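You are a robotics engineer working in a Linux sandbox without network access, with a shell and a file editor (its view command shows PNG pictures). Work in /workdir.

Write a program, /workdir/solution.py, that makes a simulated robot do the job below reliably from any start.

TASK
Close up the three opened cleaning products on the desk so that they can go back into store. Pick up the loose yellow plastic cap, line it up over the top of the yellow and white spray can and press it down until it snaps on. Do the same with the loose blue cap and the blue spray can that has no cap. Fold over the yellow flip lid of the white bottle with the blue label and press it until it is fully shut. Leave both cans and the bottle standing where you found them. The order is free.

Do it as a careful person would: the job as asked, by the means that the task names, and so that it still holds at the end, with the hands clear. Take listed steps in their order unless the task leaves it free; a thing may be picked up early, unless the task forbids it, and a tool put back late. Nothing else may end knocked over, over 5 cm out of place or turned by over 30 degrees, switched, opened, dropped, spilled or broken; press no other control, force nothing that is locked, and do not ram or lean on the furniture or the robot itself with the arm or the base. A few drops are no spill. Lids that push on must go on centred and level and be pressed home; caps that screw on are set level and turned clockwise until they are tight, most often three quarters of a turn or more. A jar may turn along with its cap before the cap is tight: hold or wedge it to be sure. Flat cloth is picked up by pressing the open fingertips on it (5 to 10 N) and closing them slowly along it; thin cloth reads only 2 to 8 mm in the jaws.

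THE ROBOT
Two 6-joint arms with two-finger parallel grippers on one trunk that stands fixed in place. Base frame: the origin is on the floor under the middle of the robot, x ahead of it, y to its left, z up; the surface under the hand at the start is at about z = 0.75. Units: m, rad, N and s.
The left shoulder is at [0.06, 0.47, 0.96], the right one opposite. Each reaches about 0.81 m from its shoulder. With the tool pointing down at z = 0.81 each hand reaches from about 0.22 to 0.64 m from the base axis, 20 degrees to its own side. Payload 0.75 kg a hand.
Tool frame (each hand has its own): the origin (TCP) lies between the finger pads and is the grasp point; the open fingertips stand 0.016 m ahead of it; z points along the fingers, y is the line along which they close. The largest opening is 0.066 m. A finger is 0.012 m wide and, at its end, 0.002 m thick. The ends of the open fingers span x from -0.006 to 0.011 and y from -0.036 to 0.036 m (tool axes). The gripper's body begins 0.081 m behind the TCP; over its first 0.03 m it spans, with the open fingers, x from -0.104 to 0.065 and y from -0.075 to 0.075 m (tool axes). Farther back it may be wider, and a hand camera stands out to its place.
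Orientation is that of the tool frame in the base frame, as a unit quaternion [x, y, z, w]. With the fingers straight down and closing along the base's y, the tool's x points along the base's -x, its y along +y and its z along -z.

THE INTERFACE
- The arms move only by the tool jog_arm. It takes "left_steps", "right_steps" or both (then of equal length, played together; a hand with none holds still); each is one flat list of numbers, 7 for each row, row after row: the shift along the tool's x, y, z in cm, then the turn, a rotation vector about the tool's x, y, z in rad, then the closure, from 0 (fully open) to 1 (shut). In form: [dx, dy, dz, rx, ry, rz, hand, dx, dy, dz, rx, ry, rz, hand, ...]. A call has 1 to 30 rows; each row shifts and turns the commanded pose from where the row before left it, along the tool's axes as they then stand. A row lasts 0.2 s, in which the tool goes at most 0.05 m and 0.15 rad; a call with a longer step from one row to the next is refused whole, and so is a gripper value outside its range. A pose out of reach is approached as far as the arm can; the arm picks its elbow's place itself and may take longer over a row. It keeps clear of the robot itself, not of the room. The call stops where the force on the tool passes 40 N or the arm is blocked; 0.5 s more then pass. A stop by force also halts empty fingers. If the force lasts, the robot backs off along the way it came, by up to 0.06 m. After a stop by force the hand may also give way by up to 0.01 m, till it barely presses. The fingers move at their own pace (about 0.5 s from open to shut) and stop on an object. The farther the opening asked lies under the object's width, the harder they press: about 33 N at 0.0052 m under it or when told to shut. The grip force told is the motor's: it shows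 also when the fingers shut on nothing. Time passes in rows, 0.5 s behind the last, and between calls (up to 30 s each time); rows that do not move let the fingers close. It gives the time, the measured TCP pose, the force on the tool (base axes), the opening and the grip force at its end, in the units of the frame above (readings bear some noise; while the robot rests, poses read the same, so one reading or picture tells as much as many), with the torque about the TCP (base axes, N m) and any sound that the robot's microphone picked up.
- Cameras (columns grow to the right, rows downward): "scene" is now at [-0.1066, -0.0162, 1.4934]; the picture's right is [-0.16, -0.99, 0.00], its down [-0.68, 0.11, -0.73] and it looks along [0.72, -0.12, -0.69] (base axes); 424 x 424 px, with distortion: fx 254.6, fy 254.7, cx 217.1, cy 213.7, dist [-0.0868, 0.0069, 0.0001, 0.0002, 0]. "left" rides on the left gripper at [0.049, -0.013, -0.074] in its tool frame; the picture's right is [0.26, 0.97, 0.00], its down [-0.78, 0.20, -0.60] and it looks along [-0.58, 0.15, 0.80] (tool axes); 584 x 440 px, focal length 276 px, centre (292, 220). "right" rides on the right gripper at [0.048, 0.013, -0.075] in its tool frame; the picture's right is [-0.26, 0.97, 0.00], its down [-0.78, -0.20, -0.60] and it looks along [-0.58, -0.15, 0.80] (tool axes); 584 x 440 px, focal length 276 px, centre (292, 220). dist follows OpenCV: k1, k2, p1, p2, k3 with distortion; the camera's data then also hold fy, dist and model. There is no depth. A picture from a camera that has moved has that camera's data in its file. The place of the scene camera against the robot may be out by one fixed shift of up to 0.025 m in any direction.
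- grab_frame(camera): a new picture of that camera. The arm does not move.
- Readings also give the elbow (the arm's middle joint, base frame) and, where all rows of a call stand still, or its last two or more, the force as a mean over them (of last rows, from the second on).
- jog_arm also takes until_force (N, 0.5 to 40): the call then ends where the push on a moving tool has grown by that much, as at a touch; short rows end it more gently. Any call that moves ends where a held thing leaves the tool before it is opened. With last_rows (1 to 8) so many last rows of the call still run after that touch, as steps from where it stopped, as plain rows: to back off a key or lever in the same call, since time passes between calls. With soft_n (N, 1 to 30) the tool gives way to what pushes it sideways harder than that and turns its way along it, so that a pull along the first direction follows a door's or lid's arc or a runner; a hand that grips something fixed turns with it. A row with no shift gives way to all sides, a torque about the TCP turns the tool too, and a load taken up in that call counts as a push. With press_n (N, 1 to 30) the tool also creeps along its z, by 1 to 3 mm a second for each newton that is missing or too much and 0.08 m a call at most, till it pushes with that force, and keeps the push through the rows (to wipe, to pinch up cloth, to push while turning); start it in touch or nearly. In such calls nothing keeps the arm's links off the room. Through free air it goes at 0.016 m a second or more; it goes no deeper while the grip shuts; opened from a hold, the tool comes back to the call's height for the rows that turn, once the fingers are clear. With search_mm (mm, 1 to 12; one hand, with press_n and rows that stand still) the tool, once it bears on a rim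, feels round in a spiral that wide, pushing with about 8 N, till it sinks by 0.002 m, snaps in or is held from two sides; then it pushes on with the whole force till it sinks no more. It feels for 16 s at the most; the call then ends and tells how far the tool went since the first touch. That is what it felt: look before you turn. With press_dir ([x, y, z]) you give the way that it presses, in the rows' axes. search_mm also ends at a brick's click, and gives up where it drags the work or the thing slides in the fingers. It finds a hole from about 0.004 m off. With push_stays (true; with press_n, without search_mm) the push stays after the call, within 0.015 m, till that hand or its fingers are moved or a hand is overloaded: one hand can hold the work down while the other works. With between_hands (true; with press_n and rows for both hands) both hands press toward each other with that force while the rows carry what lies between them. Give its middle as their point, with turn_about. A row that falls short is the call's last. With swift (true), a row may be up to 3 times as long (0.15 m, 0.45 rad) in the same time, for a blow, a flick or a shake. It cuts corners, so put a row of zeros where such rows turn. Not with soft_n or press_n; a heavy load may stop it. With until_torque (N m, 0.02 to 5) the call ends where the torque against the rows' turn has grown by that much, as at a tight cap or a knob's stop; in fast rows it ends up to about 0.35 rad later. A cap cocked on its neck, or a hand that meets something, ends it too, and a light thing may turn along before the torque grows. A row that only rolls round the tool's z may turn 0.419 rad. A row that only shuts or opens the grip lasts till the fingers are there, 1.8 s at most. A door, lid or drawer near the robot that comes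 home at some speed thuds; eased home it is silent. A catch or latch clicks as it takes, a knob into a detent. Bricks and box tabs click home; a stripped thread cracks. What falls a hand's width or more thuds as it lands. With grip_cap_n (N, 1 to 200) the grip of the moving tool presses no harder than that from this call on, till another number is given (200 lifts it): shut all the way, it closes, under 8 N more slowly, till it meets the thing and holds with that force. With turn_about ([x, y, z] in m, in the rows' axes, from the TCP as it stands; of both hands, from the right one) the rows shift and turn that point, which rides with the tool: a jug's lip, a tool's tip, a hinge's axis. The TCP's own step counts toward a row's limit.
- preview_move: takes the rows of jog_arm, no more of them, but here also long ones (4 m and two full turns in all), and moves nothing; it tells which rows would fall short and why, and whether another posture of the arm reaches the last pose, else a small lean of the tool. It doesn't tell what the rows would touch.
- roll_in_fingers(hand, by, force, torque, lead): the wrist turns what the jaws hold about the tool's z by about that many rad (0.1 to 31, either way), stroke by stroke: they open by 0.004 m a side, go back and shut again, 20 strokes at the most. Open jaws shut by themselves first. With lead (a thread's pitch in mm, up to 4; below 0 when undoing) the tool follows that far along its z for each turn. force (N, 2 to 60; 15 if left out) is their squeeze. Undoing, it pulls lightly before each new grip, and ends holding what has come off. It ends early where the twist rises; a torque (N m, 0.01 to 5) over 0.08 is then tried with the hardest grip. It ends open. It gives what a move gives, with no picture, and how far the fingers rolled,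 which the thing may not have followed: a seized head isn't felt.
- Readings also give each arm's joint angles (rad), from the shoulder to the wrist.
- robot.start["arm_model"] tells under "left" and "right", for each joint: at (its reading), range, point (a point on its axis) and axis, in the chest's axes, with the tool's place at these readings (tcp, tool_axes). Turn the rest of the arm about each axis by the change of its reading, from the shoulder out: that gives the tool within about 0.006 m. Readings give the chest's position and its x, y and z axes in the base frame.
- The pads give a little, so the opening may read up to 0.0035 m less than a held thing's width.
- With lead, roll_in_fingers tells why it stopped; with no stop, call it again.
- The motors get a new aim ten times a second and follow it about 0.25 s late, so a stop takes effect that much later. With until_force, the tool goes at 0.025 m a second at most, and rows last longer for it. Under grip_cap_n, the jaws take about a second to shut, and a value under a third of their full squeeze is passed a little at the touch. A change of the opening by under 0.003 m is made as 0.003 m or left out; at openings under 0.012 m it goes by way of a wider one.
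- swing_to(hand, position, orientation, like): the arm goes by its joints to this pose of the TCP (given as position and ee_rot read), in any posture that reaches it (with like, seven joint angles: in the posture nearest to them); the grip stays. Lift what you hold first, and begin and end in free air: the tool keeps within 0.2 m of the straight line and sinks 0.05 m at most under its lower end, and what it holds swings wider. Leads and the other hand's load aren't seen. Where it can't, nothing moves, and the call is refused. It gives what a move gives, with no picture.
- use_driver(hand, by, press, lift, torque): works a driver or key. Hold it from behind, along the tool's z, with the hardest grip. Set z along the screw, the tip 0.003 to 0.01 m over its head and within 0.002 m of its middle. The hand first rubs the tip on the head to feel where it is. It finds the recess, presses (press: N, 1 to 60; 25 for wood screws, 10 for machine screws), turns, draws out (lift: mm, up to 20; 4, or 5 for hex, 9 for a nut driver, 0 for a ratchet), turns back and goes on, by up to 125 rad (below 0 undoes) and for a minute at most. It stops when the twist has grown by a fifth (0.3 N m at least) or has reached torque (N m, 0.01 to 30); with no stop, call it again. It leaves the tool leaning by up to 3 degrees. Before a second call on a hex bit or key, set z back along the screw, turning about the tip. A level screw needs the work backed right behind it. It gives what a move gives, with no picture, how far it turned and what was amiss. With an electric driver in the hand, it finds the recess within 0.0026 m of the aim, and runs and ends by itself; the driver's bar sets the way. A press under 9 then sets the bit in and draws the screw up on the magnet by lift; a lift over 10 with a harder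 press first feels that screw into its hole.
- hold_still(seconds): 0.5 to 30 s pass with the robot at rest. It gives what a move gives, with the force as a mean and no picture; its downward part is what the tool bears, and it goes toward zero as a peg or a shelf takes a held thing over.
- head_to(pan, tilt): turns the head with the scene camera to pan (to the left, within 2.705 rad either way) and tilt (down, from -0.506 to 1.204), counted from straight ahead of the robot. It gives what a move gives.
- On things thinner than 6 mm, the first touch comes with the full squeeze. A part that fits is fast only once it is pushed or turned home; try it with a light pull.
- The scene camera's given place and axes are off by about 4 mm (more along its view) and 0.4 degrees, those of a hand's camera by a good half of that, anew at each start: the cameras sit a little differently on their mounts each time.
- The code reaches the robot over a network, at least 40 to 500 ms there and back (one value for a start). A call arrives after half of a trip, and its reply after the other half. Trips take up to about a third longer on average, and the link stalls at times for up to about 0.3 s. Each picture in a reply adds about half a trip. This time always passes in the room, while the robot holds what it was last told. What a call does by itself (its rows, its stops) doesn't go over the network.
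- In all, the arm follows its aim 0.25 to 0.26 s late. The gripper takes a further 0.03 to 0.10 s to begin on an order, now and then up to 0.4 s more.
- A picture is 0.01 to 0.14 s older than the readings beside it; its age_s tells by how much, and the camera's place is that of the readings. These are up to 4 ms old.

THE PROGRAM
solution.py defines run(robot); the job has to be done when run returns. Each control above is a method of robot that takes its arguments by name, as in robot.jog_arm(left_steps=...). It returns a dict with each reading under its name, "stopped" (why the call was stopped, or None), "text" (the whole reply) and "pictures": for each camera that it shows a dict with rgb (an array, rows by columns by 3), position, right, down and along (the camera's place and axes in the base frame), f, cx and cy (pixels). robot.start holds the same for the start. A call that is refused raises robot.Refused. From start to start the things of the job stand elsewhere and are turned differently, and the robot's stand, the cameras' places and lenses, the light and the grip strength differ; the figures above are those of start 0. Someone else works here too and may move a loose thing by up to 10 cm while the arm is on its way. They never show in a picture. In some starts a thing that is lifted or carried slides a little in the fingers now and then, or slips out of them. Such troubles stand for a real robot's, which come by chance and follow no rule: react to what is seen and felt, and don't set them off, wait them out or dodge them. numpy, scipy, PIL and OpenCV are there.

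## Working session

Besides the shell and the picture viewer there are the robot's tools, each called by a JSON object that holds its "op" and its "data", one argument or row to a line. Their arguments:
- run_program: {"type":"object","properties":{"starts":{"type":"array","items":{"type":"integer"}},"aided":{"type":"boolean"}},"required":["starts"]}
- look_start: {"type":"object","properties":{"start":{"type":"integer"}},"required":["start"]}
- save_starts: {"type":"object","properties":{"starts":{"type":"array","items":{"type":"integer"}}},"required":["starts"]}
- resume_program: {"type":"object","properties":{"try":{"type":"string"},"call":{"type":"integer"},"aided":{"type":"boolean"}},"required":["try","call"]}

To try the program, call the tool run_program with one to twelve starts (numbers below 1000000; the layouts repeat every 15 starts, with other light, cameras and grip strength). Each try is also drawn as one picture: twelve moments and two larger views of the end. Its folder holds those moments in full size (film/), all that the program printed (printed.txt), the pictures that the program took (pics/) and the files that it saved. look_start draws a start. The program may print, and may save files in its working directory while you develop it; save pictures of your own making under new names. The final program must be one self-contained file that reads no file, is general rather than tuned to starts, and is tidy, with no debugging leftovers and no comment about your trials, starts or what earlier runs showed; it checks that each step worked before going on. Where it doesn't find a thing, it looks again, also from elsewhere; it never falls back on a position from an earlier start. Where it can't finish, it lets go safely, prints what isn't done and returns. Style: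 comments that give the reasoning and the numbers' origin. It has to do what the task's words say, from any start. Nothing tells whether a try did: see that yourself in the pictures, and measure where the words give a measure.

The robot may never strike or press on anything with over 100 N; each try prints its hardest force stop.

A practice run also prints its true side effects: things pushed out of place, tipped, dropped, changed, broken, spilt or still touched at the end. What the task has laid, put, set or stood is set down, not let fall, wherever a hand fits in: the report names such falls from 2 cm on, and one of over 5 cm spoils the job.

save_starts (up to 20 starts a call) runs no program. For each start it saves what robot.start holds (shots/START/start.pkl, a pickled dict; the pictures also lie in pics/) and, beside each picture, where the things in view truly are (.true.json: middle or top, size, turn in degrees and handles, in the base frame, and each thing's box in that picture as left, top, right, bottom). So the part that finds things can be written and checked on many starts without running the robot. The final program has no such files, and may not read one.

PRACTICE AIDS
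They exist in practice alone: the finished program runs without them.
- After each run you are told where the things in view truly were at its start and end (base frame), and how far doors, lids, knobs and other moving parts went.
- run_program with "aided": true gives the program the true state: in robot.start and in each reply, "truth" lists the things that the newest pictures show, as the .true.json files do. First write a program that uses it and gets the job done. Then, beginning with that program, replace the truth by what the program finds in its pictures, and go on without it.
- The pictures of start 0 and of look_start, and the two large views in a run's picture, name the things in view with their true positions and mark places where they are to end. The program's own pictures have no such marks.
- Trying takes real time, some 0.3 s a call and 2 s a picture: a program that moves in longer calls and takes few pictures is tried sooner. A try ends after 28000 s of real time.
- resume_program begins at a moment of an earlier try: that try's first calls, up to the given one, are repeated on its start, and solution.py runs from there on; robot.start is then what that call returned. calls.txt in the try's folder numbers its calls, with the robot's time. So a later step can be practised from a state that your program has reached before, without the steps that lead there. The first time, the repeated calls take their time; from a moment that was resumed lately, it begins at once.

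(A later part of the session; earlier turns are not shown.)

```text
truly, at the start (base frame, m): furniture polish can middle [0.39, 0.336, 0.847], turned -167.0 degrees; air freshener can middle [0.45, 0.21, 0.847], turned -15.0 degrees; cream cleaner flip lid middle [0.239, 0.425, 0.974], turned to 110.0 degrees (shut 0.0, open 150.0); cream cleaner middle [0.218, 0.404, 0.853], turned -45.0 degrees; lid middle [0.233, 0.219, 0.776], turned -45.0 degrees
truly, at the end (base frame, m): furniture polish can middle [0.39, 0.336, 0.847], turned -168.0 degrees; air freshener can middle [0.451, 0.21, 0.847], turned -15.0 degrees; cream cleaner flip lid middle [0.158, 0.344, 0.918], turned to 148.0 degrees (shut 0.0, open 150.0); lid middle [0.39, 0.336, 0.94], turned 134.0 degrees; cream cleaner middle [0.225, 0.37, 0.824], turned -80.0 degrees; lid middle [0.451, 0.21, 0.94], turned 44.0 degrees
truly, parts that move: cream cleaner flip lid turns from 0 (shut) to 150 (open) degrees: 110 at the start, 110 to 148 on the way, 148 at the end; spray trigger turns from 0 (shut) to 19 (open) degrees: -0 at the start, -0 to -0 on the way, -0 at the end
40.] cream[223. 371. 825.]t55
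[116 p31 t214] look left blue cap OK 1.00/0.81/0.81
        tcp [382.4  64.8 822.5] dq [-0.8 -0.1  0.   2.   2.2 -1. ] blue cap[382.5  65.1 789.2] tilt 0.5
[119 p32 t225] look left blue cap OK 1.00/0.89/0.89 | blue can OK 1.00/0.94/0.91 | yellow can -- 0.21/1.00/0.94
        tcp [ 341.3   85.6 1065.9] dq [-0.8 -0.1  0.   2.   2.2 -1. ] blue cap[ 341.3   86.1 1032.7] tilt 0.6 blue can[443.7 209.6 749.3] tilt 0.0
[123 p33 t230] look left blue cap OK 1.00/0.91/0.91 | blue can OK 0.43/1.00/0.81
        tcp [ 443.5  209.3 1001.5] dq [-0.8 -0.1  0.   2.   2.2 -1. ] blue cap[443.7 209.5 968.2] tilt 0.4 blue can[443.8 209.6 749.3] tilt 0.0
[125 p34 t232] look left blue cap OK 1.00/0.87/0.87 | blue can OK 0.46/1.00/0.83
        tcp [443.2 210.  973.7] dq [-0.8 -0.1  0.   2.   2.2 -1. ] blue cap[443.1 210.3 940.3] tilt 0.3 blue can[443.7 209.6 749.4] tilt 0.0
[127 p35 t234] look left blue cap OK 1.00/0.82/0.82 | blue can OK 0.46/0.93/0.94
        tcp [442.9 209.1 960.2] dq [-0.8 -0.1 -0.   2.   2.3 -1. ] blue cap[442.8 209.5 926.7] tilt 0.3 blue can[443.7 209.5 749.4] tilt 0.0
[128 p35 t236] press [ 1.4 -0.5  9.7] beyond -0.6 [2.1, -2.7, 6.7]  [147.9, -0.0] [0, 0, 1, 0, 56, 0, 0]
[129 p35 t236] press [0.1 0.7 5.6] beyond -1.6 [3.9, -4.6, 5.9]  [147.9, -0.0] [0, 0, 0, 0, 56, 0, 0]
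[130 p35 t237] press [-0.4 -0.5  3.8] beyond -0.4 [-10.1, 8.8, -2.1]  [147.9, -0.0] [0, 0, 0, 0, 56, 0, 0]
[131 p35 t238] press [0.5 0.1 1.7] beyond 0.5 [3.3, -5.0, 9.4]  [147.9, -0.0] [0, 0, 0, 0, 56, 0, 0]
[132 p35 t239] press [0.7 0.1 1.5] beyond 3.4 [3.7, -4.1, 11.5]  [147.9, -0.0] [0, 0, 0, 0, 56, 0, 0]
[133 p35 t240] press [ 0.6 -0.1  1.3] beyond 6.2 [-3.0, 3.3, 9.9]  [147.9, -0.0] [0, 0, 0, 0, 56, 0, 0]
[134 p35 t241] press [ 0.9 -0.4  1.2] beyond 9.1 [4.4, -2.9, 16.1]  [147.9, -0.0] [0, 0, 1, 0, 56, 0, 0]
   !! 135 snap None
[135 p35 t242] press [ 0.3 -0.8  0.3] beyond 11.2 [1.8, -0.1, 17.7]  [147.9, -0.0] [0, 0, 0, 0, 56, 0, 0]
[142 p36 t251] look left blue can OK 0.53/1.00/0.97 | blue cap OK 1.00/1.00/1.00 | yellow can -- 0.32/0.81/0.81 | yellow cap -- 0.80/0.46/0.46
        tcp [ 270.5  270.  1037.7] dq [-0.8 -0.1  0.   2.   2.3 -1. ] blue can[443.7 209.5 749.5] tilt 0.0 blue cap[443.9 209.4 912. ] tilt 0.1
[142 p36 t251] seat True True [ 0.3  0.1 -1.4] [ 0.1 -0.  -0.  -0. ] polish[390. 336. 847.] freshener[451. 210. 847.] flip[158. 346. 919.]a148.0 cap[390. 336. 940.] cap[451. 210. 940.] cream[225. 371. 824.]t56
END t 256.6 calls 144 pics 37 cpu 47

start 8: the program ran to its end; ended at 301 s after 129 calls; force stops 0; side effects: cream cleaner tipped; cream cleaner was pushed out of place; picture: runs/011_start8/film.png
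truly, at the start (base frame, m): furniture polish can middle [0.367, -0.203, 0.847], turned -3.0 degrees; air freshener can middle [0.553, -0.455, 0.847], turned -114.0 degrees; cream cleaner flip lid middle [0.42, 0.08, 0.974], turned to 110.0 degrees (shut 0.0, open 150.0); paper ball middle [0.48, 0.561, 0.766], turned -90.0 degrees; lid middle [0.27, -0.28, 0.776], turned -90.0 degrees; squeegee middle [0.29, 0.62, 0.762], turned -90.0 degrees; paper cup middle [0.55, 0.68, 0.806], turned -90.0 degrees; spray head middle [0.716, -0.626, 0.884], turned -71.0 degrees
truly, at the end (base frame, m): furniture polish can middle [0.367, -0.203, 0.847], turned -3.0 degrees; air freshener can middle [0.553, -0.455, 0.847], turned -114.0 degrees; cream cleaner flip lid middle [0.197, 0.087, 0.812], turned to 150.0 degrees (shut 0.0, open 150.0); lid middle [0.367, -0.203, 0.94], turned 165.0 degrees; squeegee middle [0.29, 0.62, 0.762], turned -90.0 degrees; lid middle [0.27, -0.28, 0.776], turned -90.0 degrees; paper ball middle [0.48, 0.561, 0.766], turned -90.0 degrees
truly, parts that move: cream cleaner flip lid turns from 0 (shut) to 150 (open) degrees: 110 at the start, 110 to 150 on the way, 150 at the end; spray trigger turns from 0 (shut) to 19 (open) degrees: -0 at the start, -0 to -0 on the way, -0 at the end
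0.83 | blue can OK 1.00/1.00/0.96 | bottle -- 0.51/0.00/0.00 | yellow cap -- 1.00/0.09/0.09 | blue cap OK 1.00/0.89/0.89
        yellow can[ 363.5 -206.   751.5] blue can[ 548.9 -459.1  751.5] bottle[387.6  76.7 751.5] yellow cap[ 351.  -217.3  921.4] blue cap[ 267.8 -283.3  751.5] [-0.  0.]
        true polish[ 367. -203.  847.] freshener[ 553. -455.  847.] flip[197.  87. 812.]a150.0 cap[ 367. -203.  940.] cap[ 270. -280.  776.]
[107 p25 t229] plan 3.77 right [ 40. 105. -45.]
[109 p26 t236] look right blue can OK 1.00/0.97/0.90
        tcp [ 440.5 -364.1 1069.9] dq [-0.1  0.2 -0.6 -0.7  1.9  1.8] blue can[ 548.9 -459.1  751.5] tilt 0.0
[112 p27 t248] look right blue cap OK 1.00/0.98/0.98 | yellow can OK 0.62/0.94/0.92 | blue can OK 0.50/1.00/0.94 | bottle -- 0.58/0.00/0.00 | yellow cap -- 1.00/0.16/0.16
        tcp [ 333.  -488.3 1071.4] dq [-0.1  0.2 -0.6 -0.7  1.9  1.8] blue cap[ 266.  -282.7  751.5] tilt 0.0
[115 p28 t254] look right yellow can OK 0.48/1.00/0.94 | bottle -- 0.77/0.00/0.00 | yellow cap -- 0.25/0.00/0.00
        tcp [ 267.4 -281.7  926.2] dq [-0.1  0.2 -0.6 -0.7  1.9  1.8] blue cap[ 265.9 -282.7  751.6] tilt 0.0
Trying again: the blue cap is out of sight
[119 p29 t266] survey yellow can OK 0.53/0.83/0.87 | blue can OK 1.00/1.00/0.96 | bottle -- 0.51/0.00/0.00 | yellow cap -- 1.00/0.09/0.09 | blue cap OK 1.00/0.89/0.89
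        yellow can[ 363.5 -205.9  751.6] blue can[ 548.8 -459.   751.6] bottle[387.6  76.8 751.6] yellow cap[ 351.  -217.3  921.5] blue cap[ 267.5 -282.9  751.6] [-0.  0.]
        true polish[ 367. -203.  847.] freshener[ 553. -455.  847.] flip[197.  87. 812.]a150.0 cap[ 367. -203.  940.] cap[ 270. -280.  776.]
[119 p29 t266] plan 3.88 right [ 40. 105. -45.]
[121 p30 t273] look right blue can OK 1.00/0.97/0.90
        tcp [ 442.1 -365.  1068.3] dq [-0.1  0.2 -0.6 -0.7  2.   1.8] blue can[ 548.8 -459.   751.6] tilt 0.0
[124 p31 t285] look right blue cap OK 1.00/0.99/0.99 | yellow can OK 0.62/0.94/0.92 | blue can OK 0.44/1.00/0.97 | bottle -- 0.58/0.00/0.00 | yellow cap -- 1.00/0.14/0.14
        tcp [ 331.  -487.4 1072. ] dq [-0.1  0.2 -0.6 -0.7  2.   1.8] blue cap[ 265.8 -282.6  751.6] tilt 0.0
[127 p32 t290] look right yellow can OK 0.47/1.00/0.94 | bottle -- 0.85/0.00/0.00 | yellow cap -- 0.23/0.18/0.18
        tcp [ 265.6 -283.2  925.8] dq [-0.   0.2 -0.6 -0.7  2.   1.8] blue cap[ 265.8 -282.6  751.7] tilt 0.0
Trying again: the blue cap is out of sight
Not done: the blue cap is not on
END t 301.2 calls 129 pics 33 cpu 43

start 9: the program ran to its end; ended at 361 s after 138 calls; force stops 0; side effects: cream cleaner tipped; cream cleaner was pushed out of place; cream cleaner is still touched; picture: runs/011_start9/film.png
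truly, at the start (base frame, m): furniture polish can middle [0.454, 0.091, 0.847], turned 142.0 degrees; air freshener can middle [0.33, -0.17, 0.847], turned -170.0 degrees; cream cleaner flip lid middle [0.371, 0.13, 0.974], turned to 110.0 degrees (shut 0.0, open 150.0); cream cleaner middle [0.34, 0.13, 0.853], turned -90.0 degrees; lid middle [0.22, -0.01, 0.776], turned -90.0 degrees; lid middle [0.22, -0.23, 0.776], turned -90.0 degrees
truly, at the end (base frame, m): furniture polish can middle [0.454, 0.091, 0.847], turned 142.0 degrees; air freshener can middle [0.33, -0.17, 0.847], turned -170.0 degrees; cream cleaner flip lid middle [0.16, 0.122, 0.901], turned to 125.6 degrees (shut 0.0, open 150.0); squeegee middle [0.24, 0.67, 0.762], turned -90.0 degrees; paper ball middle [0.43, 0.611, 0.766], turned -90.0 degrees; spray nozzle middle [0.683, -0.441, 0.995], turned to 0.0 degrees (shut 0.0, open 90.0); spray head middle [0.666, -0.39, 0.884], turned -71.0 degrees; spray trigger middle [0.676, -0.419, 0.96], turned to -0.0 degrees (shut 0.0, open 19.0)
truly, parts that move: cream cleaner flip lid turns from 0 (shut) to 150 (open) degrees: 110 at the start, 110 to 126.7 on the way, 125.6 at the end; spray nozzle turns from 0 (shut) to 90 (open) degrees: 0 at the start, 0 to 0 on the way, 0 at the end; spray trigger turns from 0 (shut) to 19 (open) degrees: -0 at the start, -0 to -0 on the way, -0 at the end
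lue cap[ 217.6 -230.2  749.4] [-0.  0.]
        true polish[454.  91. 847.] freshener[ 330. -170.  847.] flip[159. 122. 901.]a125.9
[110 p30 t280] plan 7.85 right [  10. -180.   45.]
[112 p31 t286] look right blue can OK 1.00/0.86/0.87 | yellow can OK 1.00/1.00/1.00 | yellow cap OK 0.79/0.97/0.97 | blue cap -- 0.30/0.75/0.75
        tcp [ 235.8 -274.3 1071.4] dq [-0.3 -0.1  0.1 -0.   0.8  2.9] blue can[ 328.1 -170.   749.4] tilt 0.0
[115 p32 t296] look right blue cap OK 0.81/0.97/0.97 | yellow can -- 0.20/1.00/0.87 | blue can OK 0.84/0.79/0.82 | yellow cap OK 0.63/0.90/0.90
        tcp [ 430.5 -216.3 1069.4] dq [-0.3 -0.1  0.2 -0.   0.7  3. ] blue cap[ 217.4 -230.   749.3] tilt 0.0
[118 p33 t302] look right blue cap -- 0.71/0.62/0.62 | blue cap -- 0.74/0.24/0.24 | blue cap -- 0.29/0.71/0.71 | yellow cap OK 0.56/1.00/1.00
        tcp [ 213.6 -227.9  923.7] dq [-0.3 -0.1  0.1 -0.   0.8  3. ] blue cap[ 217.2 -230.   749.5] tilt 0.0
Trying again: the blue cap is out of sight
[123 p34 t318] survey yellow can OK 0.86/0.87/0.92 | blue can OK 1.00/0.89/0.92 | bottle -- 0.50/0.00/0.00 | yellow cap OK 0.54/0.94/0.94 | blue cap OK 0.51/0.79/0.79
        yellow can[452.9  92.  749.5] blue can[ 328.  -170.1  749.5] bottle[338.9 131.5 749.5] yellow cap[217.7  -9.2 749.5] blue cap[ 217.2 -229.8  749.5] [-0.  0.]
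        true polish[454.  91. 847.] freshener[ 330. -170.  847.] flip[160. 122. 901.]a125.8
[123 p34 t318] plan 8.09 right [  10. -180.   45.]
[125 p35 t324] look right blue can OK 1.00/0.90/0.90 | yellow can OK 1.00/1.00/1.00 | yellow cap OK 0.81/0.97/0.97 | blue cap -- 0.29/0.75/0.75
        tcp [ 235.  -274.3 1072.2] dq [-0.3 -0.1  0.1 -0.   0.8  3. ] blue can[ 328.  -170.   749.4] tilt 0.0
[128 p36 t334] look right blue cap OK 0.83/0.97/0.97 | yellow can -- 0.20/1.00/0.94 | blue can OK 0.83/0.79/0.81 | yellow cap OK 0.73/0.91/0.91
        tcp [ 430.6 -216.8 1068.9] dq [-0.3 -0.1  0.1 -0.   0.8  3. ] blue cap[ 217.2 -229.9  749.4] tilt 0.0
[131 p37 t340] look right blue cap OK 0.69/0.79/0.79 | yellow cap OK 0.57/0.97/0.97
        tcp [ 216.7 -225.3  923.5] dq [-0.3 -0.1  0.1 -0.   0.8  3. ] blue cap[ 217.1 -229.7  749.6] tilt 0.0
[135 p38 t346] look right blue cap -- 0.92/0.37/0.37 | blue cap -- 0.93/0.42/0.42 | yellow cap -- 0.10/0.73/0.73
        tcp [ 213.1 -230.3  843.4] dq [-0.3 -0.1  0.1 -0.   0.8  3. ] blue cap[ 217.1 -229.7  749.6] tilt 0.0
Trying again: the blue cap is out of sight
Not done: the blue cap is not on
END t 361.0 calls 138 pics 39 cpu 57

start 10: the program ran to its end; ended at 184 s after 115 calls; force stops 0; side effects: cream cleaner tipped; cream cleaner was pushed out of place; picture: runs/011_start10/film.png
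truly, at the start (base frame, m): furniture polish can middle [0.343, 0.029, 0.847], turned -95.0 degrees; air freshener can middle [0.409, -0.302, 0.847], turned 13.0 degrees; cream cleaner flip lid middle [0.421, 0.18, 0.974], turned to 110.0 degrees (shut 0.0, open 150.0); cream cleaner middle [0.39, 0.18, 0.853], turned -90.0 degrees; lid middle [0.27, 0.04, 0.776], turned -90.0 degrees; lid middle [0.27, -0.18, 0.776], turned -90.0 degrees
truly, at the end (base frame, m): furniture polish can middle [0.343, 0.029, 0.847], turned -95.0 degrees; air freshener can middle [0.409, -0.302, 0.847], turned 13.0 degrees; cream cleaner flip lid middle [0.194, 0.187, 0.812], turned to 149.9 degrees (shut 0.0, open 150.0); lid middle [0.409, -0.302, 0.94], turned 152.0 degrees; squeegee middle [0.29, 0.72, 0.762], turned -90.0 degrees; paper ball middle [0.48, 0.661, 0.766], turned -90.0 degrees
truly, parts that move: cream cleaner flip lid turns from 0 (shut) to 150 (open) degrees: 110 at the start, 110 to 149.9 on the way, 149.9 at the end; spray trigger turns from 0 (shut) to 19 (open) degrees: -0 at the start, -0 to -0 on the way, -0 at the end; spray nozzle turns from 0 (shut) to 90 (open) degrees: 0 at the start, 0 to 0 on the way, 0 at the end
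dq [ 0.3  0.5 -0.5  1.  -1.7  2.1] blue cap[ 277.4 -179.7  787.5] tilt 0.4
[77 p20 t143] look right blue cap OK 1.00/0.93/0.93 | blue can OK 0.77/1.00/0.89
        tcp [ 447.6 -473.2 1067.2] dq [ 0.6  0.4 -0.4  0.9 -1.6  2.5] blue cap[ 449.2 -471.4 1032.9] tilt 1.6 blue can[ 415.3 -297.3  749.2] tilt 0.0
[85 p21 t151] look right blue cap OK 1.00/0.82/0.82 | blue can OK 0.49/0.93/0.78 | blue cap moved OK 
        tcp [ 413.3 -300.1 1002.5] dq [ 0.5  0.4 -0.5  0.9 -1.6  2.4] blue cap[ 415.4 -300.   964.8] tilt 2.3 blue can[ 415.1 -297.3  749.2] tilt 0.0
[88 p22 t154] look right blue cap OK 1.00/0.90/0.90 | blue can OK 0.47/1.00/1.00 | yellow can -- 0.06/1.00/1.00
        tcp [ 412.1 -299.2 1007. ] dq [ 0.5  0.4 -0.5  0.9 -1.6  2.4] blue cap[ 415.3 -298.1  969.2] tilt 0.6 blue can[ 415.1 -297.3  749.2] tilt 0.0
[94 p23 t159] look right blue cap OK 1.00/0.90/0.90 | blue can OK 0.47/1.00/0.95
        tcp [ 411.6 -298.3  976.1] dq [ 0.5  0.3 -0.5  0.9 -1.6  2.4] blue cap[ 415.  -296.8  938.3] tilt 0.4 blue can[ 415.  -297.3  749.2] tilt 0.0
[99 p24 t164] look right blue cap OK 1.00/0.90/0.90 | blue can OK 0.46/1.00/0.97
        tcp [ 411.8 -298.9  964. ] dq [ 0.5  0.3 -0.5  0.9 -1.5  2.4] blue cap[ 415.1 -297.3  926.1] tilt 0.5 blue can[ 414.9 -297.2  749.5] tilt 0.0
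[100 p24 t166] press [ 0.1  0.8 12. ] beyond 2.1 [12.8, 5.3, 0.5]  [149.9, -0.0] [0, 0, 1, 0, 0, 0, 0, 0]
[101 p24 t166] press [ 0.1 -0.6  9.1] beyond 2.2 [2.5, 1.4, 7.1]  [149.9, -0.0] [0, 0, 1, 0, 0, 0, 0, 0]
[102 p24 t167] press [-0.3  0.   5.5] beyond 1.6 [1.0, 1.5, 6.2]  [149.9, -0.0] [0, 0, 1, 0, 0, 0, 0, 0]
[103 p24 t168] press [0.4 0.2 2.8] beyond 1.9 [2.3, 1.8, 5.6]  [149.9, -0.0] [0, 0, 1, 0, 0, 0, 0, 0]
[104 p24 t169] press [0.9 0.5 1.7] beyond 3.7 [1.9, 1.2, 10.0]  [149.9, -0.0] [0, 0, 0, 0, 0, 0, 0, 0]
[105 p24 t170] press [1.2 0.7 1.4] beyond 6.4 [5.6, 3.4, 13.5]  [149.9, -0.0] [0, 0, 0, 0, 0, 0, 0, 0]
   !! 106 snap None
[106 p24 t171] press [0.8 0.3 0.5] beyond 8.4 [6.4, 3.1, 15.7]  [149.9, -0.0] [0, 0, 0, 0, 0, 0, 0, 0]
[113 p25 t180] look right blue can OK 0.54/0.94/0.92 | blue cap OK 1.00/1.00/1.00 | yellow can OK 0.67/1.00/0.96
        tcp [ 259.9 -397.  1037.7] dq [ 0.5  0.4 -0.6  1.  -1.5  2.4] blue can[ 415.2 -296.9  749.5] tilt 0.0 blue cap[ 415.9 -296.3  912.4] tilt 0.3
[113 p25 t180] seat True True [ 0.7 -0.  -1.1] [-0.2  0.   0.   0. ] polish[343.  29. 847.] freshener[ 409. -302.  847.] flip[194. 187. 812.]a149.9 cap[ 409. -302.  940.]
END t 183.9 calls 115 pics 26 cpu 33

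start 11: the program ran to its end; ended at 267 s after 140 calls; force stops 0; side effects: cream cleaner tipped; cream cleaner was pushed out of place; picture: runs/011_start11/film.png
truly, at the start (base frame, m): furniture polish can middle [0.532, -0.099, 0.847], turned -49.0 degrees; air freshener can middle [0.49, -0.219, 0.847], turned -32.0 degrees; cream cleaner flip lid middle [0.42, 0.08, 0.974], turned to 110.0 degrees (shut 0.0, open 150.0); cream cleaner middle [0.39, 0.08, 0.853], turned -90.0 degrees; lid middle [0.27, -0.06, 0.776], turned -90.0 degrees; lid middle [0.27, -0.28, 0.776], turned -90.0 degrees
truly, at the end (base frame, m): furniture polish can middle [0.532, -0.099, 0.847], turned -49.0 degrees; air freshener can middle [0.491, -0.22, 0.847], turned -32.0 degrees; cream cleaner flip lid middle [0.195, 0.073, 0.812], turned to 149.9 degrees (shut 0.0, open 150.0); squeegee middle [0.29, 0.62, 0.762], turned -90.0 degrees; lid middle [0.491, -0.22, 0.94], turned 134.0 degrees; paper ball middle [0.48, 0.561, 0.766], turned -90.0 degrees
truly, parts that move: cream cleaner flip lid turns from 0 (shut) to 150 (open) degrees: 110 at the start, 107 to 149.9 on the way, 149.9 at the end; spray nozzle turns from 0 (shut) to 90 (open) degrees: 0 at the start, 0 to 0 on the way, 0 at the end
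87.6  780.2] dq [ 1.4  0.2 -0.  -4.1 -0.1  2.6] blue cap[ 270.4 -284.   747.5] tilt 0.0
[99 p26 t210] grasp [ 0.7 -0.3  0.8] [ 0.3 -0.3  0.2] polish[532. -99. 847.] freshener[ 490. -219.  847.] flip[195.  73. 812.]a149.9 cap[ 270. -280.  776.] cap[270. -60. 776.] cream[306.  76. 773.]t90
[102 p27 t214] look right blue cap OK 1.00/0.89/0.89
        tcp [ 271.9 -286.   820.3] dq [ 1.4  0.2 -0.  -4.1 -0.1  2.6] blue cap[ 271.3 -286.1  788.2] tilt 0.6
[105 p28 t225] look right blue cap OK 1.00/0.93/0.93 | blue can OK 0.76/0.96/0.77 | yellow can OK 0.56/1.00/0.96
        tcp [ 523.5 -399.2 1062.7] dq [ 1.5  0.2 -0.  -4.1 -0.1  2.7] blue cap[ 524.1 -398.3 1030.5] tilt 1.6 blue can[ 490.9 -222.6  747.5] tilt 0.0
[111 p29 t232] look right blue cap OK 1.00/0.89/0.89 | blue can OK 0.46/1.00/0.94 | yellow can OK 0.52/1.00/0.91
        tcp [ 488.5 -223.5  999.1] dq [ 1.4  0.1  0.1 -4.1 -0.1  2.6] blue cap[ 490.2 -223.7  966.8] tilt 0.3 blue can[ 490.7 -223.1  747.6] tilt 0.0
[116 p30 t237] look right blue cap OK 1.00/0.91/0.91 | blue can OK 0.47/1.00/0.83 | yellow can OK 0.32/1.00/0.96
        tcp [ 488.7 -223.3  968.9] dq [ 1.3  0.1  0.1 -4.1 -0.1  2.6] blue cap[ 490.3 -223.3  936.5] tilt 0.1 blue can[ 490.7 -223.2  747.6] tilt 0.0
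[124 p31 t244] look right blue cap OK 1.00/0.92/0.92 | blue can OK 0.46/1.00/0.82 | yellow can OK 0.32/1.00/0.92
        tcp [ 489.8 -223.2  959.9] dq [ 1.3  0.1  0.1 -4.1 -0.1  2.6] blue cap[ 491.5 -223.3  927.4] tilt 0.4 blue can[ 490.6 -223.2  747.6] tilt 0.0
[127 p31 t248] press [-0.5  0.4  9.1] beyond -0.3 [2.9, 1.4, 6.8]  [149.9] [0, 0, 1, 0, 0, 90, 0]
[128 p31 t249] press [ 0.  -1.1  6.1] beyond -0.3 [3.6, 3.1, 8.1]  [149.9] [0, 0, 1, 0, 0, 90, 0]
[129 p31 t250] press [ 0.1 -0.6  4. ] beyond 0.6 [3.8, 1.5, 6.6]  [149.9] [0, 0, 0, 0, 0, 90, 0]
[130 p31 t251] press [0.4 0.2 2.7] beyond 2.3 [-13.2, -8.0, 0.1]  [149.9] [0, 0, 0, 0, 90, 0, 0]
   !! 131 snap None
[131 p31 t252] press [1.5 1.5 1.7] beyond 4.2 [9.5, 3.2, 12.7]  [149.9] [0, 1, 1, 0, 90, 0, 0]
[138 p32 t262] look right blue can OK 0.54/0.94/0.89 | blue cap OK 1.00/1.00/1.00 | yellow can OK 0.63/1.00/0.96
        tcp [ 336.3 -325.5 1035.4] dq [ 1.3  0.1  0.1 -4.1 -0.1  2.6] blue can[ 490.7 -223.3  747.6] tilt 0.0 blue cap[ 491.5 -223.7  910.8] tilt 0.1
[138 p32 t262] seat True True [ 0.7 -0.1 -0.8] [ 0.1  0.  -0.   0. ] polish[532. -99. 847.] freshener[ 491. -220.  847.] flip[195.  73. 812.]a149.9 cap[ 491. -220.  940.] cap[270. -60. 776.]
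END t 266.6 calls 140 pics 33 cpu 39

start 12: the program ran to its end; ended at 317 s after 131 calls; force stops 0; side effects: cream cleaner tipped; cream cleaner was pushed out of place; cream cleaner is still touched; picture: runs/011_start12/film.png
truly, at the start (base frame, m): furniture polish can middle [0.247, -0.13, 0.847], turned -29.0 degrees; air freshener can middle [0.351, -0.433, 0.847], turned 49.0 degrees; cream cleaner flip lid middle [0.37, 0.13, 0.974], turned to 110.0 degrees (shut 0.0, open 150.0); cream cleaner middle [0.34, 0.13, 0.853], turned -90.0 degrees; lid middle [0.22, -0.01, 0.776], turned -90.0 degrees; lid middle [0.22, -0.23, 0.776], turned -90.0 degrees
truly, at the end (base frame, m): furniture polish can middle [0.247, -0.13, 0.847], turned -29.0 degrees; air freshener can middle [0.351, -0.433, 0.847], turned 49.0 degrees; cream cleaner flip lid middle [0.161, 0.141, 0.9], turned to 126.8 degrees (shut 0.0, open 150.0); squeegee middle [0.24, 0.67, 0.762], turned -90.0 degrees; paper ball middle [0.43, 0.611, 0.766], turned -90.0 degrees; spray head middle [0.666, -0.596, 0.884], turned -71.0 degrees; spray trigger middle [0.676, -0.625, 0.96], turned to -0.0 degrees (shut 0.0, open 19.0); spray nozzle middle [0.683, -0.647, 0.995], turned to 0.0 degrees (shut 0.0, open 90.0)
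truly, parts that move: cream cleaner flip lid turns from 0 (shut) to 150 (open) degrees: 110 at the start, 110 to 127.6 on the way, 126.8 at the end; spray trigger turns from 0 (shut) to 19 (open) degrees: -0 at the start, -0 to -0 on the way, -0 at the end; spray nozzle turns from 0 (shut) to 90 (open) degrees: 0 at the start, 0 to 0 on the way, 0 at the end
/1.00/1.00
        tcp [ 224.7 -229.5  924.3] dq [-0.1  0.2 -0.5 -0.5 -0.5 -2.6] blue cap[ 224.5 -230.9  749. ] tilt 0.0
Trying again: the blue cap is out of sight
[109 p29 t254] survey yellow can OK 0.94/0.76/0.88 | blue can OK 1.00/0.80/0.87 | bottle -- 0.49/0.00/0.00 | yellow cap OK 0.55/0.94/0.94 | blue cap OK 0.49/0.72/0.72
        yellow can[ 253.  -130.1  749. ] blue can[ 356.  -434.9  749. ] bottle[348.  130.3 749. ] yellow cap[227.8  -9.5 749. ] blue cap[ 224.6 -231.6  749. ] [-0.  0.]
        true polish[ 247. -130.  847.] freshener[ 351. -433.  847.] flip[160. 140. 901.]a127.0
[109 p29 t254] plan 6.77 right [ 50. 165.  45.]
[111 p30 t261] look right blue can OK 1.00/0.93/0.90 | blue cap OK 1.00/0.78/0.78
        tcp [ 266.8 -544.5 1066.5] dq [-0.1  0.2 -0.5 -0.6 -0.4 -2.6] blue can[ 355.7 -434.9  749.1] tilt 0.0
[113 p31 t266] look right blue cap OK 0.81/0.91/0.91 | yellow can OK 0.66/1.00/0.97 | blue can -- 0.37/1.00/0.93 | yellow cap OK 0.38/0.97/0.97
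        tcp [ 436.2 -272.9 1073.2] dq [-0.1  0.2 -0.5 -0.5 -0.5 -2.6] blue cap[ 224.5 -230.7  749. ] tilt 0.0
[116 p32 t272] look right yellow can -- 0.20/0.73/0.80
        tcp [ 223.7 -229.2  924.2] dq [-0.1  0.2 -0.5 -0.5 -0.5 -2.6] blue cap[ 224.5 -230.7  749. ] tilt 0.0
Trying again: the blue cap is out of sight
[121 p33 t286] survey yellow can OK 0.94/0.76/0.88 | blue can OK 1.00/0.77/0.85 | bottle -- 0.49/0.00/0.00 | yellow cap OK 0.55/0.94/0.94 | blue cap OK 0.49/0.72/0.72
        yellow can[ 252.9 -130.   749. ] blue can[ 355.9 -434.7  749. ] bottle[348.  130.3 749. ] yellow cap[227.7  -9.5 749. ] blue cap[ 225.1 -231.8  749. ] [-0.  0.]
        true polish[ 247. -130.  847.] freshener[ 351. -433.  847.] flip[160. 141. 901.]a126.9
[121 p33 t286] plan 6.49 right [ 50. 165.  45.]
[123 p34 t293] look right blue can OK 1.00/0.97/0.92 | blue cap OK 1.00/0.80/0.80
        tcp [ 266.  -544.  1066.2] dq [-0.1  0.2 -0.5 -0.5 -0.4 -2.6] blue can[ 355.6 -434.8  749.1] tilt 0.0
[125 p35 t299] look right blue cap OK 0.81/0.91/0.91 | yellow can OK 0.62/1.00/1.00 | blue can OK 0.40/1.00/0.93 | yellow cap OK 0.32/0.98/0.98
        tcp [ 437.5 -272.2 1072.5] dq [-0.2  0.2 -0.4 -0.5 -0.4 -2.6] blue cap[ 224.1 -230.8  749. ] tilt 0.0
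[128 p36 t304] look right yellow can -- 0.20/1.00/1.00
        tcp [ 222.6 -228.6  924.6] dq [-0.2  0.2 -0.4 -0.5 -0.4 -2.6] blue cap[ 224.1 -230.8  749. ] tilt 0.0
Trying again: the blue cap is out of sight
Not done: the blue cap is not on
END t 316.6 calls 131 pics 37 cpu 52
```

```bash
cd /workdir; ls; wc -l src/*.py dev/*.py; cat src/a_head.py src/b_shape.py
```

```text
dev
pics
runs
shots
solution.py
src
start0
tab.py
v
   108 src/a_head.py
   108 src/b_shape.py
   105 src/c_picture.py
   341 src/d_world.py
   182 src/e_arm.py
   319 src/f_job.py
    14 dev/an1.py
    18 dev/an2.py
    30 dev/an3.py
    13 dev/an4.py
    19 dev/an5.py
    17 dev/an6.py
     7 dev/an7.py
    32 dev/an8.py
    28 dev/an9.py
     7 dev/crop.py
   110 dev/fit0.py
    34 dev/fit1.py
    13 dev/kin.py
    22 dev/kin2.py
    55 dev/lib0.py
    23 dev/lib1.py
    14 dev/ov.py
    20 dev/sheet.py
    58 dev/shp.py
  1163 dev/sol.py
    18 dev/t1.py
    16 dev/th.py
    34 dev/tv.py
    54 dev/vis0.py
    48 dev/wrap.py
  3030 total
"""Shut the bottle's flip lid and snap the two loose caps onto their spray cans.

The arms' readings are off by some millimetres and degrees, more than a cap forgives.  So the
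program fits the known outlines of the things to every picture and keeps one Kalman filter over
the things' places, the offsets of the joints and the mounts of the cameras.  All moves are
planned in that corrected frame and closed on the joint readings.

Units are m, rad, N and px.  A pose is a 4 x 4 matrix; most functions take whole stacks of them.
"""
import cv2
import numpy as np
from scipy.spatial.transform import Rotation

X, Y, Z = np.eye(3)
NIL = np.zeros(3)


# ---------------------------------------------------------------------------------- geometry

def frame(turn=NIL, shift=NIL):
    """Pose from a rotation vector and a shift."""
    turn, shift = np.broadcast_arrays(turn, shift)
    pose = np.zeros(turn.shape[:-1] + (4, 4))
    matrices = Rotation.from_rotvec(np.array(turn, float).reshape(-1, 3)).as_matrix()
    pose[..., :3, :3] = matrices.reshape(turn.shape + (3,))
    pose[..., :3, 3], pose[..., 3, 3] = shift, 1
    return pose


def about(axis, angle, shift=NIL):
    return frame(np.multiply.outer(angle, axis), shift)


def shifted(pose, shift):
    return frame(shift=shift) @ pose


def place(pose):
    return pose[..., :3, 3]


def apply(pose, points):
    return points @ np.swapaxes(pose[..., :3, :3], -1, -2) + pose[..., None, :3, 3]


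def inverse(pose):
    return np.linalg.inv(pose)


def turn_of(pose):
    return Rotation.from_matrix(pose[..., :3, :3]).as_rotvec()


def length(vectors):
    return np.linalg.norm(vectors, axis=-1)


def hand_pose(point, yaw, lean):
    """Fingers down at a point, the camera looking towards yaw, the fingers swung ahead by lean."""
    return about(Z, yaw, point) @ about(Y, np.pi - np.asarray(lean))


class Chain:
    """Kinematics of one arm: swivel, shoulder, elbow and a roll-pitch-roll wrist."""

    MOVING = [0, 1, 3, 4, 5, 6]   # the third of the seven listed joints is fixed

    def __init__(self, model, chest):
        points = np.array(model["point"]) + chest
        self.sense = np.sign(model["axis"][0][2])
        self.shoulder = points[1]
        upper = points[3] - points[1]
        self.links = length([upper, points[5] - points[3], model["tcp"] + chest - points[5]])
        # The elbow is cranked: the line to it stands at an angle to the shoulder's reading.
        upper = about(Z, -self.sense * model["at"][0])[:3, :3] @ upper
        self.crank = np.arctan2(upper[0], upper[2]) - model["at"][1]
        self.low, self.high = np.array(model["range"])[self.MOVING].T
        # Keep off the stretched elbow and the straight wrist, where the arm loses a direction.
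        self.low[2], self.low[4] = self.crank + 0.35, 0.3

    def elbow(self, q):
        return (about(Z, self.sense * q[..., 0], self.shoulder) @ about(Y, q[..., 1] + self.crank)
                @ about(Y, q[..., 2] - self.crank, self.links[0] * Z))

    def tool(self, q):
        return (self.elbow(q) @ about(Z, self.sense * q[..., 3], self.links[1] * Z)
                @ about(Y, q[..., 4]) @ about(Z, self.sense * q[..., 5], NIL)
                @ frame(shift=self.links[2] * Z))

    def joints(self, pose):
        """Joint angles with the elbow up; a pose too far away comes out with a straight elbow."""
        upper, fore, hand = self.links
        wrist = place(pose) - hand * pose[..., :3, 2] - self.shoulder
        swivel = np.arctan2(wrist[..., 1], wrist[..., 0])
        cos = np.clip((length(wrist) ** 2 - upper ** 2 - fore ** 2) / (2 * upper * fore), -1, 1)
        bend = np.arccos(cos)
        lift = (np.arctan2(length(wrist[..., :2]), wrist[..., 2])
                - np.arctan2(fore * np.sin(bend), upper + fore * cos))
        rest = about(Y, -lift - bend) @ about(Z, -swivel) @ pose
        return np.stack([self.sense * swivel, lift - self.crank, bend + self.crank,
                         self.sense * np.arctan2(rest[..., 1, 2], rest[..., 0, 2]),
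                         np.arccos(np.clip(rest[..., 2, 2], -1, 1)),
                         self.sense * np.arctan2(rest[..., 2, 1], -rest[..., 2, 0])], axis=-1)

    def leeway(self, q):
        """Angle by which the tightest joint stays inside its range."""
        return np.minimum(q - self.low, self.high - q).min(axis=-1)


# ------------------------------------------------------------------------------------ shapes

PLAIN, YELLOW, BLUE = 0, 1, -1   # colours, by their sign on the yellow-blue axis


class Round:
    """A convex solid of revolution, given by the corners (radius, height) of its profile.

    Seen from an eye, each face of the profile is in view over some angle to either side of the
    eye's bearing.  The outline runs along a face at that angle and along a rim to the next one.
    `counts` and `colours` go with these stretches (rim, face, rim, ...); `bands` are the edges of
    painted rings on the first face, as (height, colour, 1 if the colour lies above else -1).
    """

    def __init__(self, profile, counts, colours, bands=()):
        self.profile = np.array(profile)
        self.radius, self.top = self.profile.max(axis=0)
        self.hull = np.vstack([place(about(Z, np.arange(12) * np.pi / 6) @ frame(shift=[r, 0, z]))
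                               for r, z in profile])
        # Knots: radius, height, face whose angle applies (0 is the bottom) and share of it.
        knots = [(r, z, i + j, 1) for i, (r, z) in enumerate(profile) for j in (0, 1)]
        runs = [(knots[i], knots[i + 1], n, colours[i], 1) for i, n in enumerate(counts)]
        runs += [((profile[0][0], z, 1, 0), (profile[0][0], z, 1, 0.85), 7, colour, side)
                 for z, colour, side in bands]
        rows = [(*a, *b, (k + 0.5) / n, 1 / n, colour, side, i < len(counts))
                for i, (a, b, n, colour, side) in enumerate(runs) for k in range(n)]
        rows = np.array(rows * 2, float)
        self.start, self.end = rows[:, :4].T, rows[:, 4:8].T
        self.along, self.share, self.colour, self.side, self.outer = rows[:, 8:].T
        self.mirror = np.repeat([1, -1], len(rows) // 2)

    def outline(self, eye):
        """Short strokes on the outline, as their two ends, running anticlockwise to the eye."""
        r, z = self.profile.T
        distance, height = length(eye[:, :2])[:, None] + 1e-9, eye[:, 2:]
        graze = (r[:-1] + np.diff(r) / np.diff(z) * (height - z[:-1])) / distance
        angles = np.hstack([np.pi * (height < z[0]), np.arccos(np.clip(graze, -1, 1)),
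                            np.pi * (height > z[-1])])
        first, last = (angles[:, knot[2].astype(int)] * knot[3] for knot in (self.start, self.end))
        bearing = np.arctan2(eye[:, 1:2], eye[:, :1])
        ends = []
        for half in (-0.5, 0.5):
            t = self.along + half * self.mirror * self.share / STROKE
            r, z = self.start[:2] + t * (self.end[:2] - self.start[:2])
            phi = (bearing + self.mirror * (first + t * (last - first)))
            ends.append(np.stack(np.broadcast_arrays(r * np.cos(phi), r * np.sin(phi), z), -1))
        return ends

    def in_line(self, eye, points):
        """Whether the lines from the eye through the points meet the solid, taken as a cylinder
        1 mm larger all round."""
        rays = points - eye[:, None]
        ends = [(z - eye[:, 2:]) / (rays[..., 2] + 1e-12)
                for z in (self.profile[0, 1] - 0.001, self.top + 0.001)]
        eye, rays = eye[:, None, :2], rays[..., :2]
        nearest = np.clip(-(eye * rays).sum(-1) / (rays ** 2).sum(-1), *np.sort(ends, axis=0))
        return length(eye + nearest[..., None] * rays) < self.radius + 0.001


class Fingertips:
    """The edges of the two open fingertips that the hand's camera sees, in the tool frame."""

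    def __init__(self):
        strokes = []
        for side in (-1, 1):
            corners = np.array(FINGER_EDGE)[::side] * [1, side, 1]
            for a, b in zip(corners, corners[1:]):
                strokes += [(a + t * (b - a), (b - a) / 7) for t in np.linspace(0.15, 0.85, 7)]
        middle, run = np.swapaxes(strokes, 0, 1)
        self.ends = [middle + half * run / STROKE for half in (-0.5, 0.5)]
        self.colour, self.side = np.zeros(len(run)), np.ones(len(run))

    def outline(self, eye):
        return self.ends


STROKE = 10   # a stroke is this many times shorter than the piece of outline it stands for

# Sizes of the products and the fingers, measured from pictures taken all round them.
FINGER_EDGE = [(-0.0089, 0.0352, -0.0048), (-0.0014, 0.0331, 0.0167), (0.0090, 0.0332, 0.0167),
               (0.0124, 0.0458, -0.0048)]
CAN_PROFILE = [(0.0269, 0.0018), (0.0269, 0.1605), (0.0248, 0.166), (0.0213, 0.173),
               (0.0167, 0.1815)]
CAN_HEIGHT = 0.195      # to the top of the spray button
LABEL_TOP = 0.1603
YELLOW_BAND = 0.1534    # lower edge of the yellow ring at the top of that label
CAP_PROFILE = [(0.0274, 0.0), (0.0270, 0.0459), (0.0261, 0.0489), (0.0241, 0.0506)]
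CAP_SEAT = 0.164        # height of a snapped-on cap's rim over the can's foot
COLLAR_PROFILE = [(0.0195, 0.1908), (0.0195, 0.2046)]
HINGE = np.array([0.0197, 0.0, 0.207])   # from the bottle's foot, x pointing to the hinge's side
LID_PROFILE = [(0.0196, -0.001), (0.0196, 0.0074)]   # heights over the hinge when it is shut
BOTTLE_PROFILE = [(0.042, 0.0), (0.042, 0.15), (0.02, 0.19)]   # a round hull of the flat body


def can_shape(colour):
    bands = [(LABEL_TOP, colour, -1)] + [(YELLOW_BAND, colour, 1)] * (colour == YELLOW)
    return Round(CAN_PROFILE, [7, 12, 3, 1, 3, 1, 3, 2, 5], [colour] + [PLAIN] * 8, bands)


def cap_shape(colour):
    return Round(CAP_PROFILE, [10, 8, 3, 1, 3, 1, 8], [colour] * 7)


COLLAR = Round(COLLAR_PROFILE, [8, 3, 8], [YELLOW] * 3)
LID = Round(LID_PROFILE, [8, 2, 8], [YELLOW] * 3)
BOTTLE_BODY = Round(BOTTLE_PROFILE, [6, 2, 4, 2, 4], [PLAIN] * 5)
```

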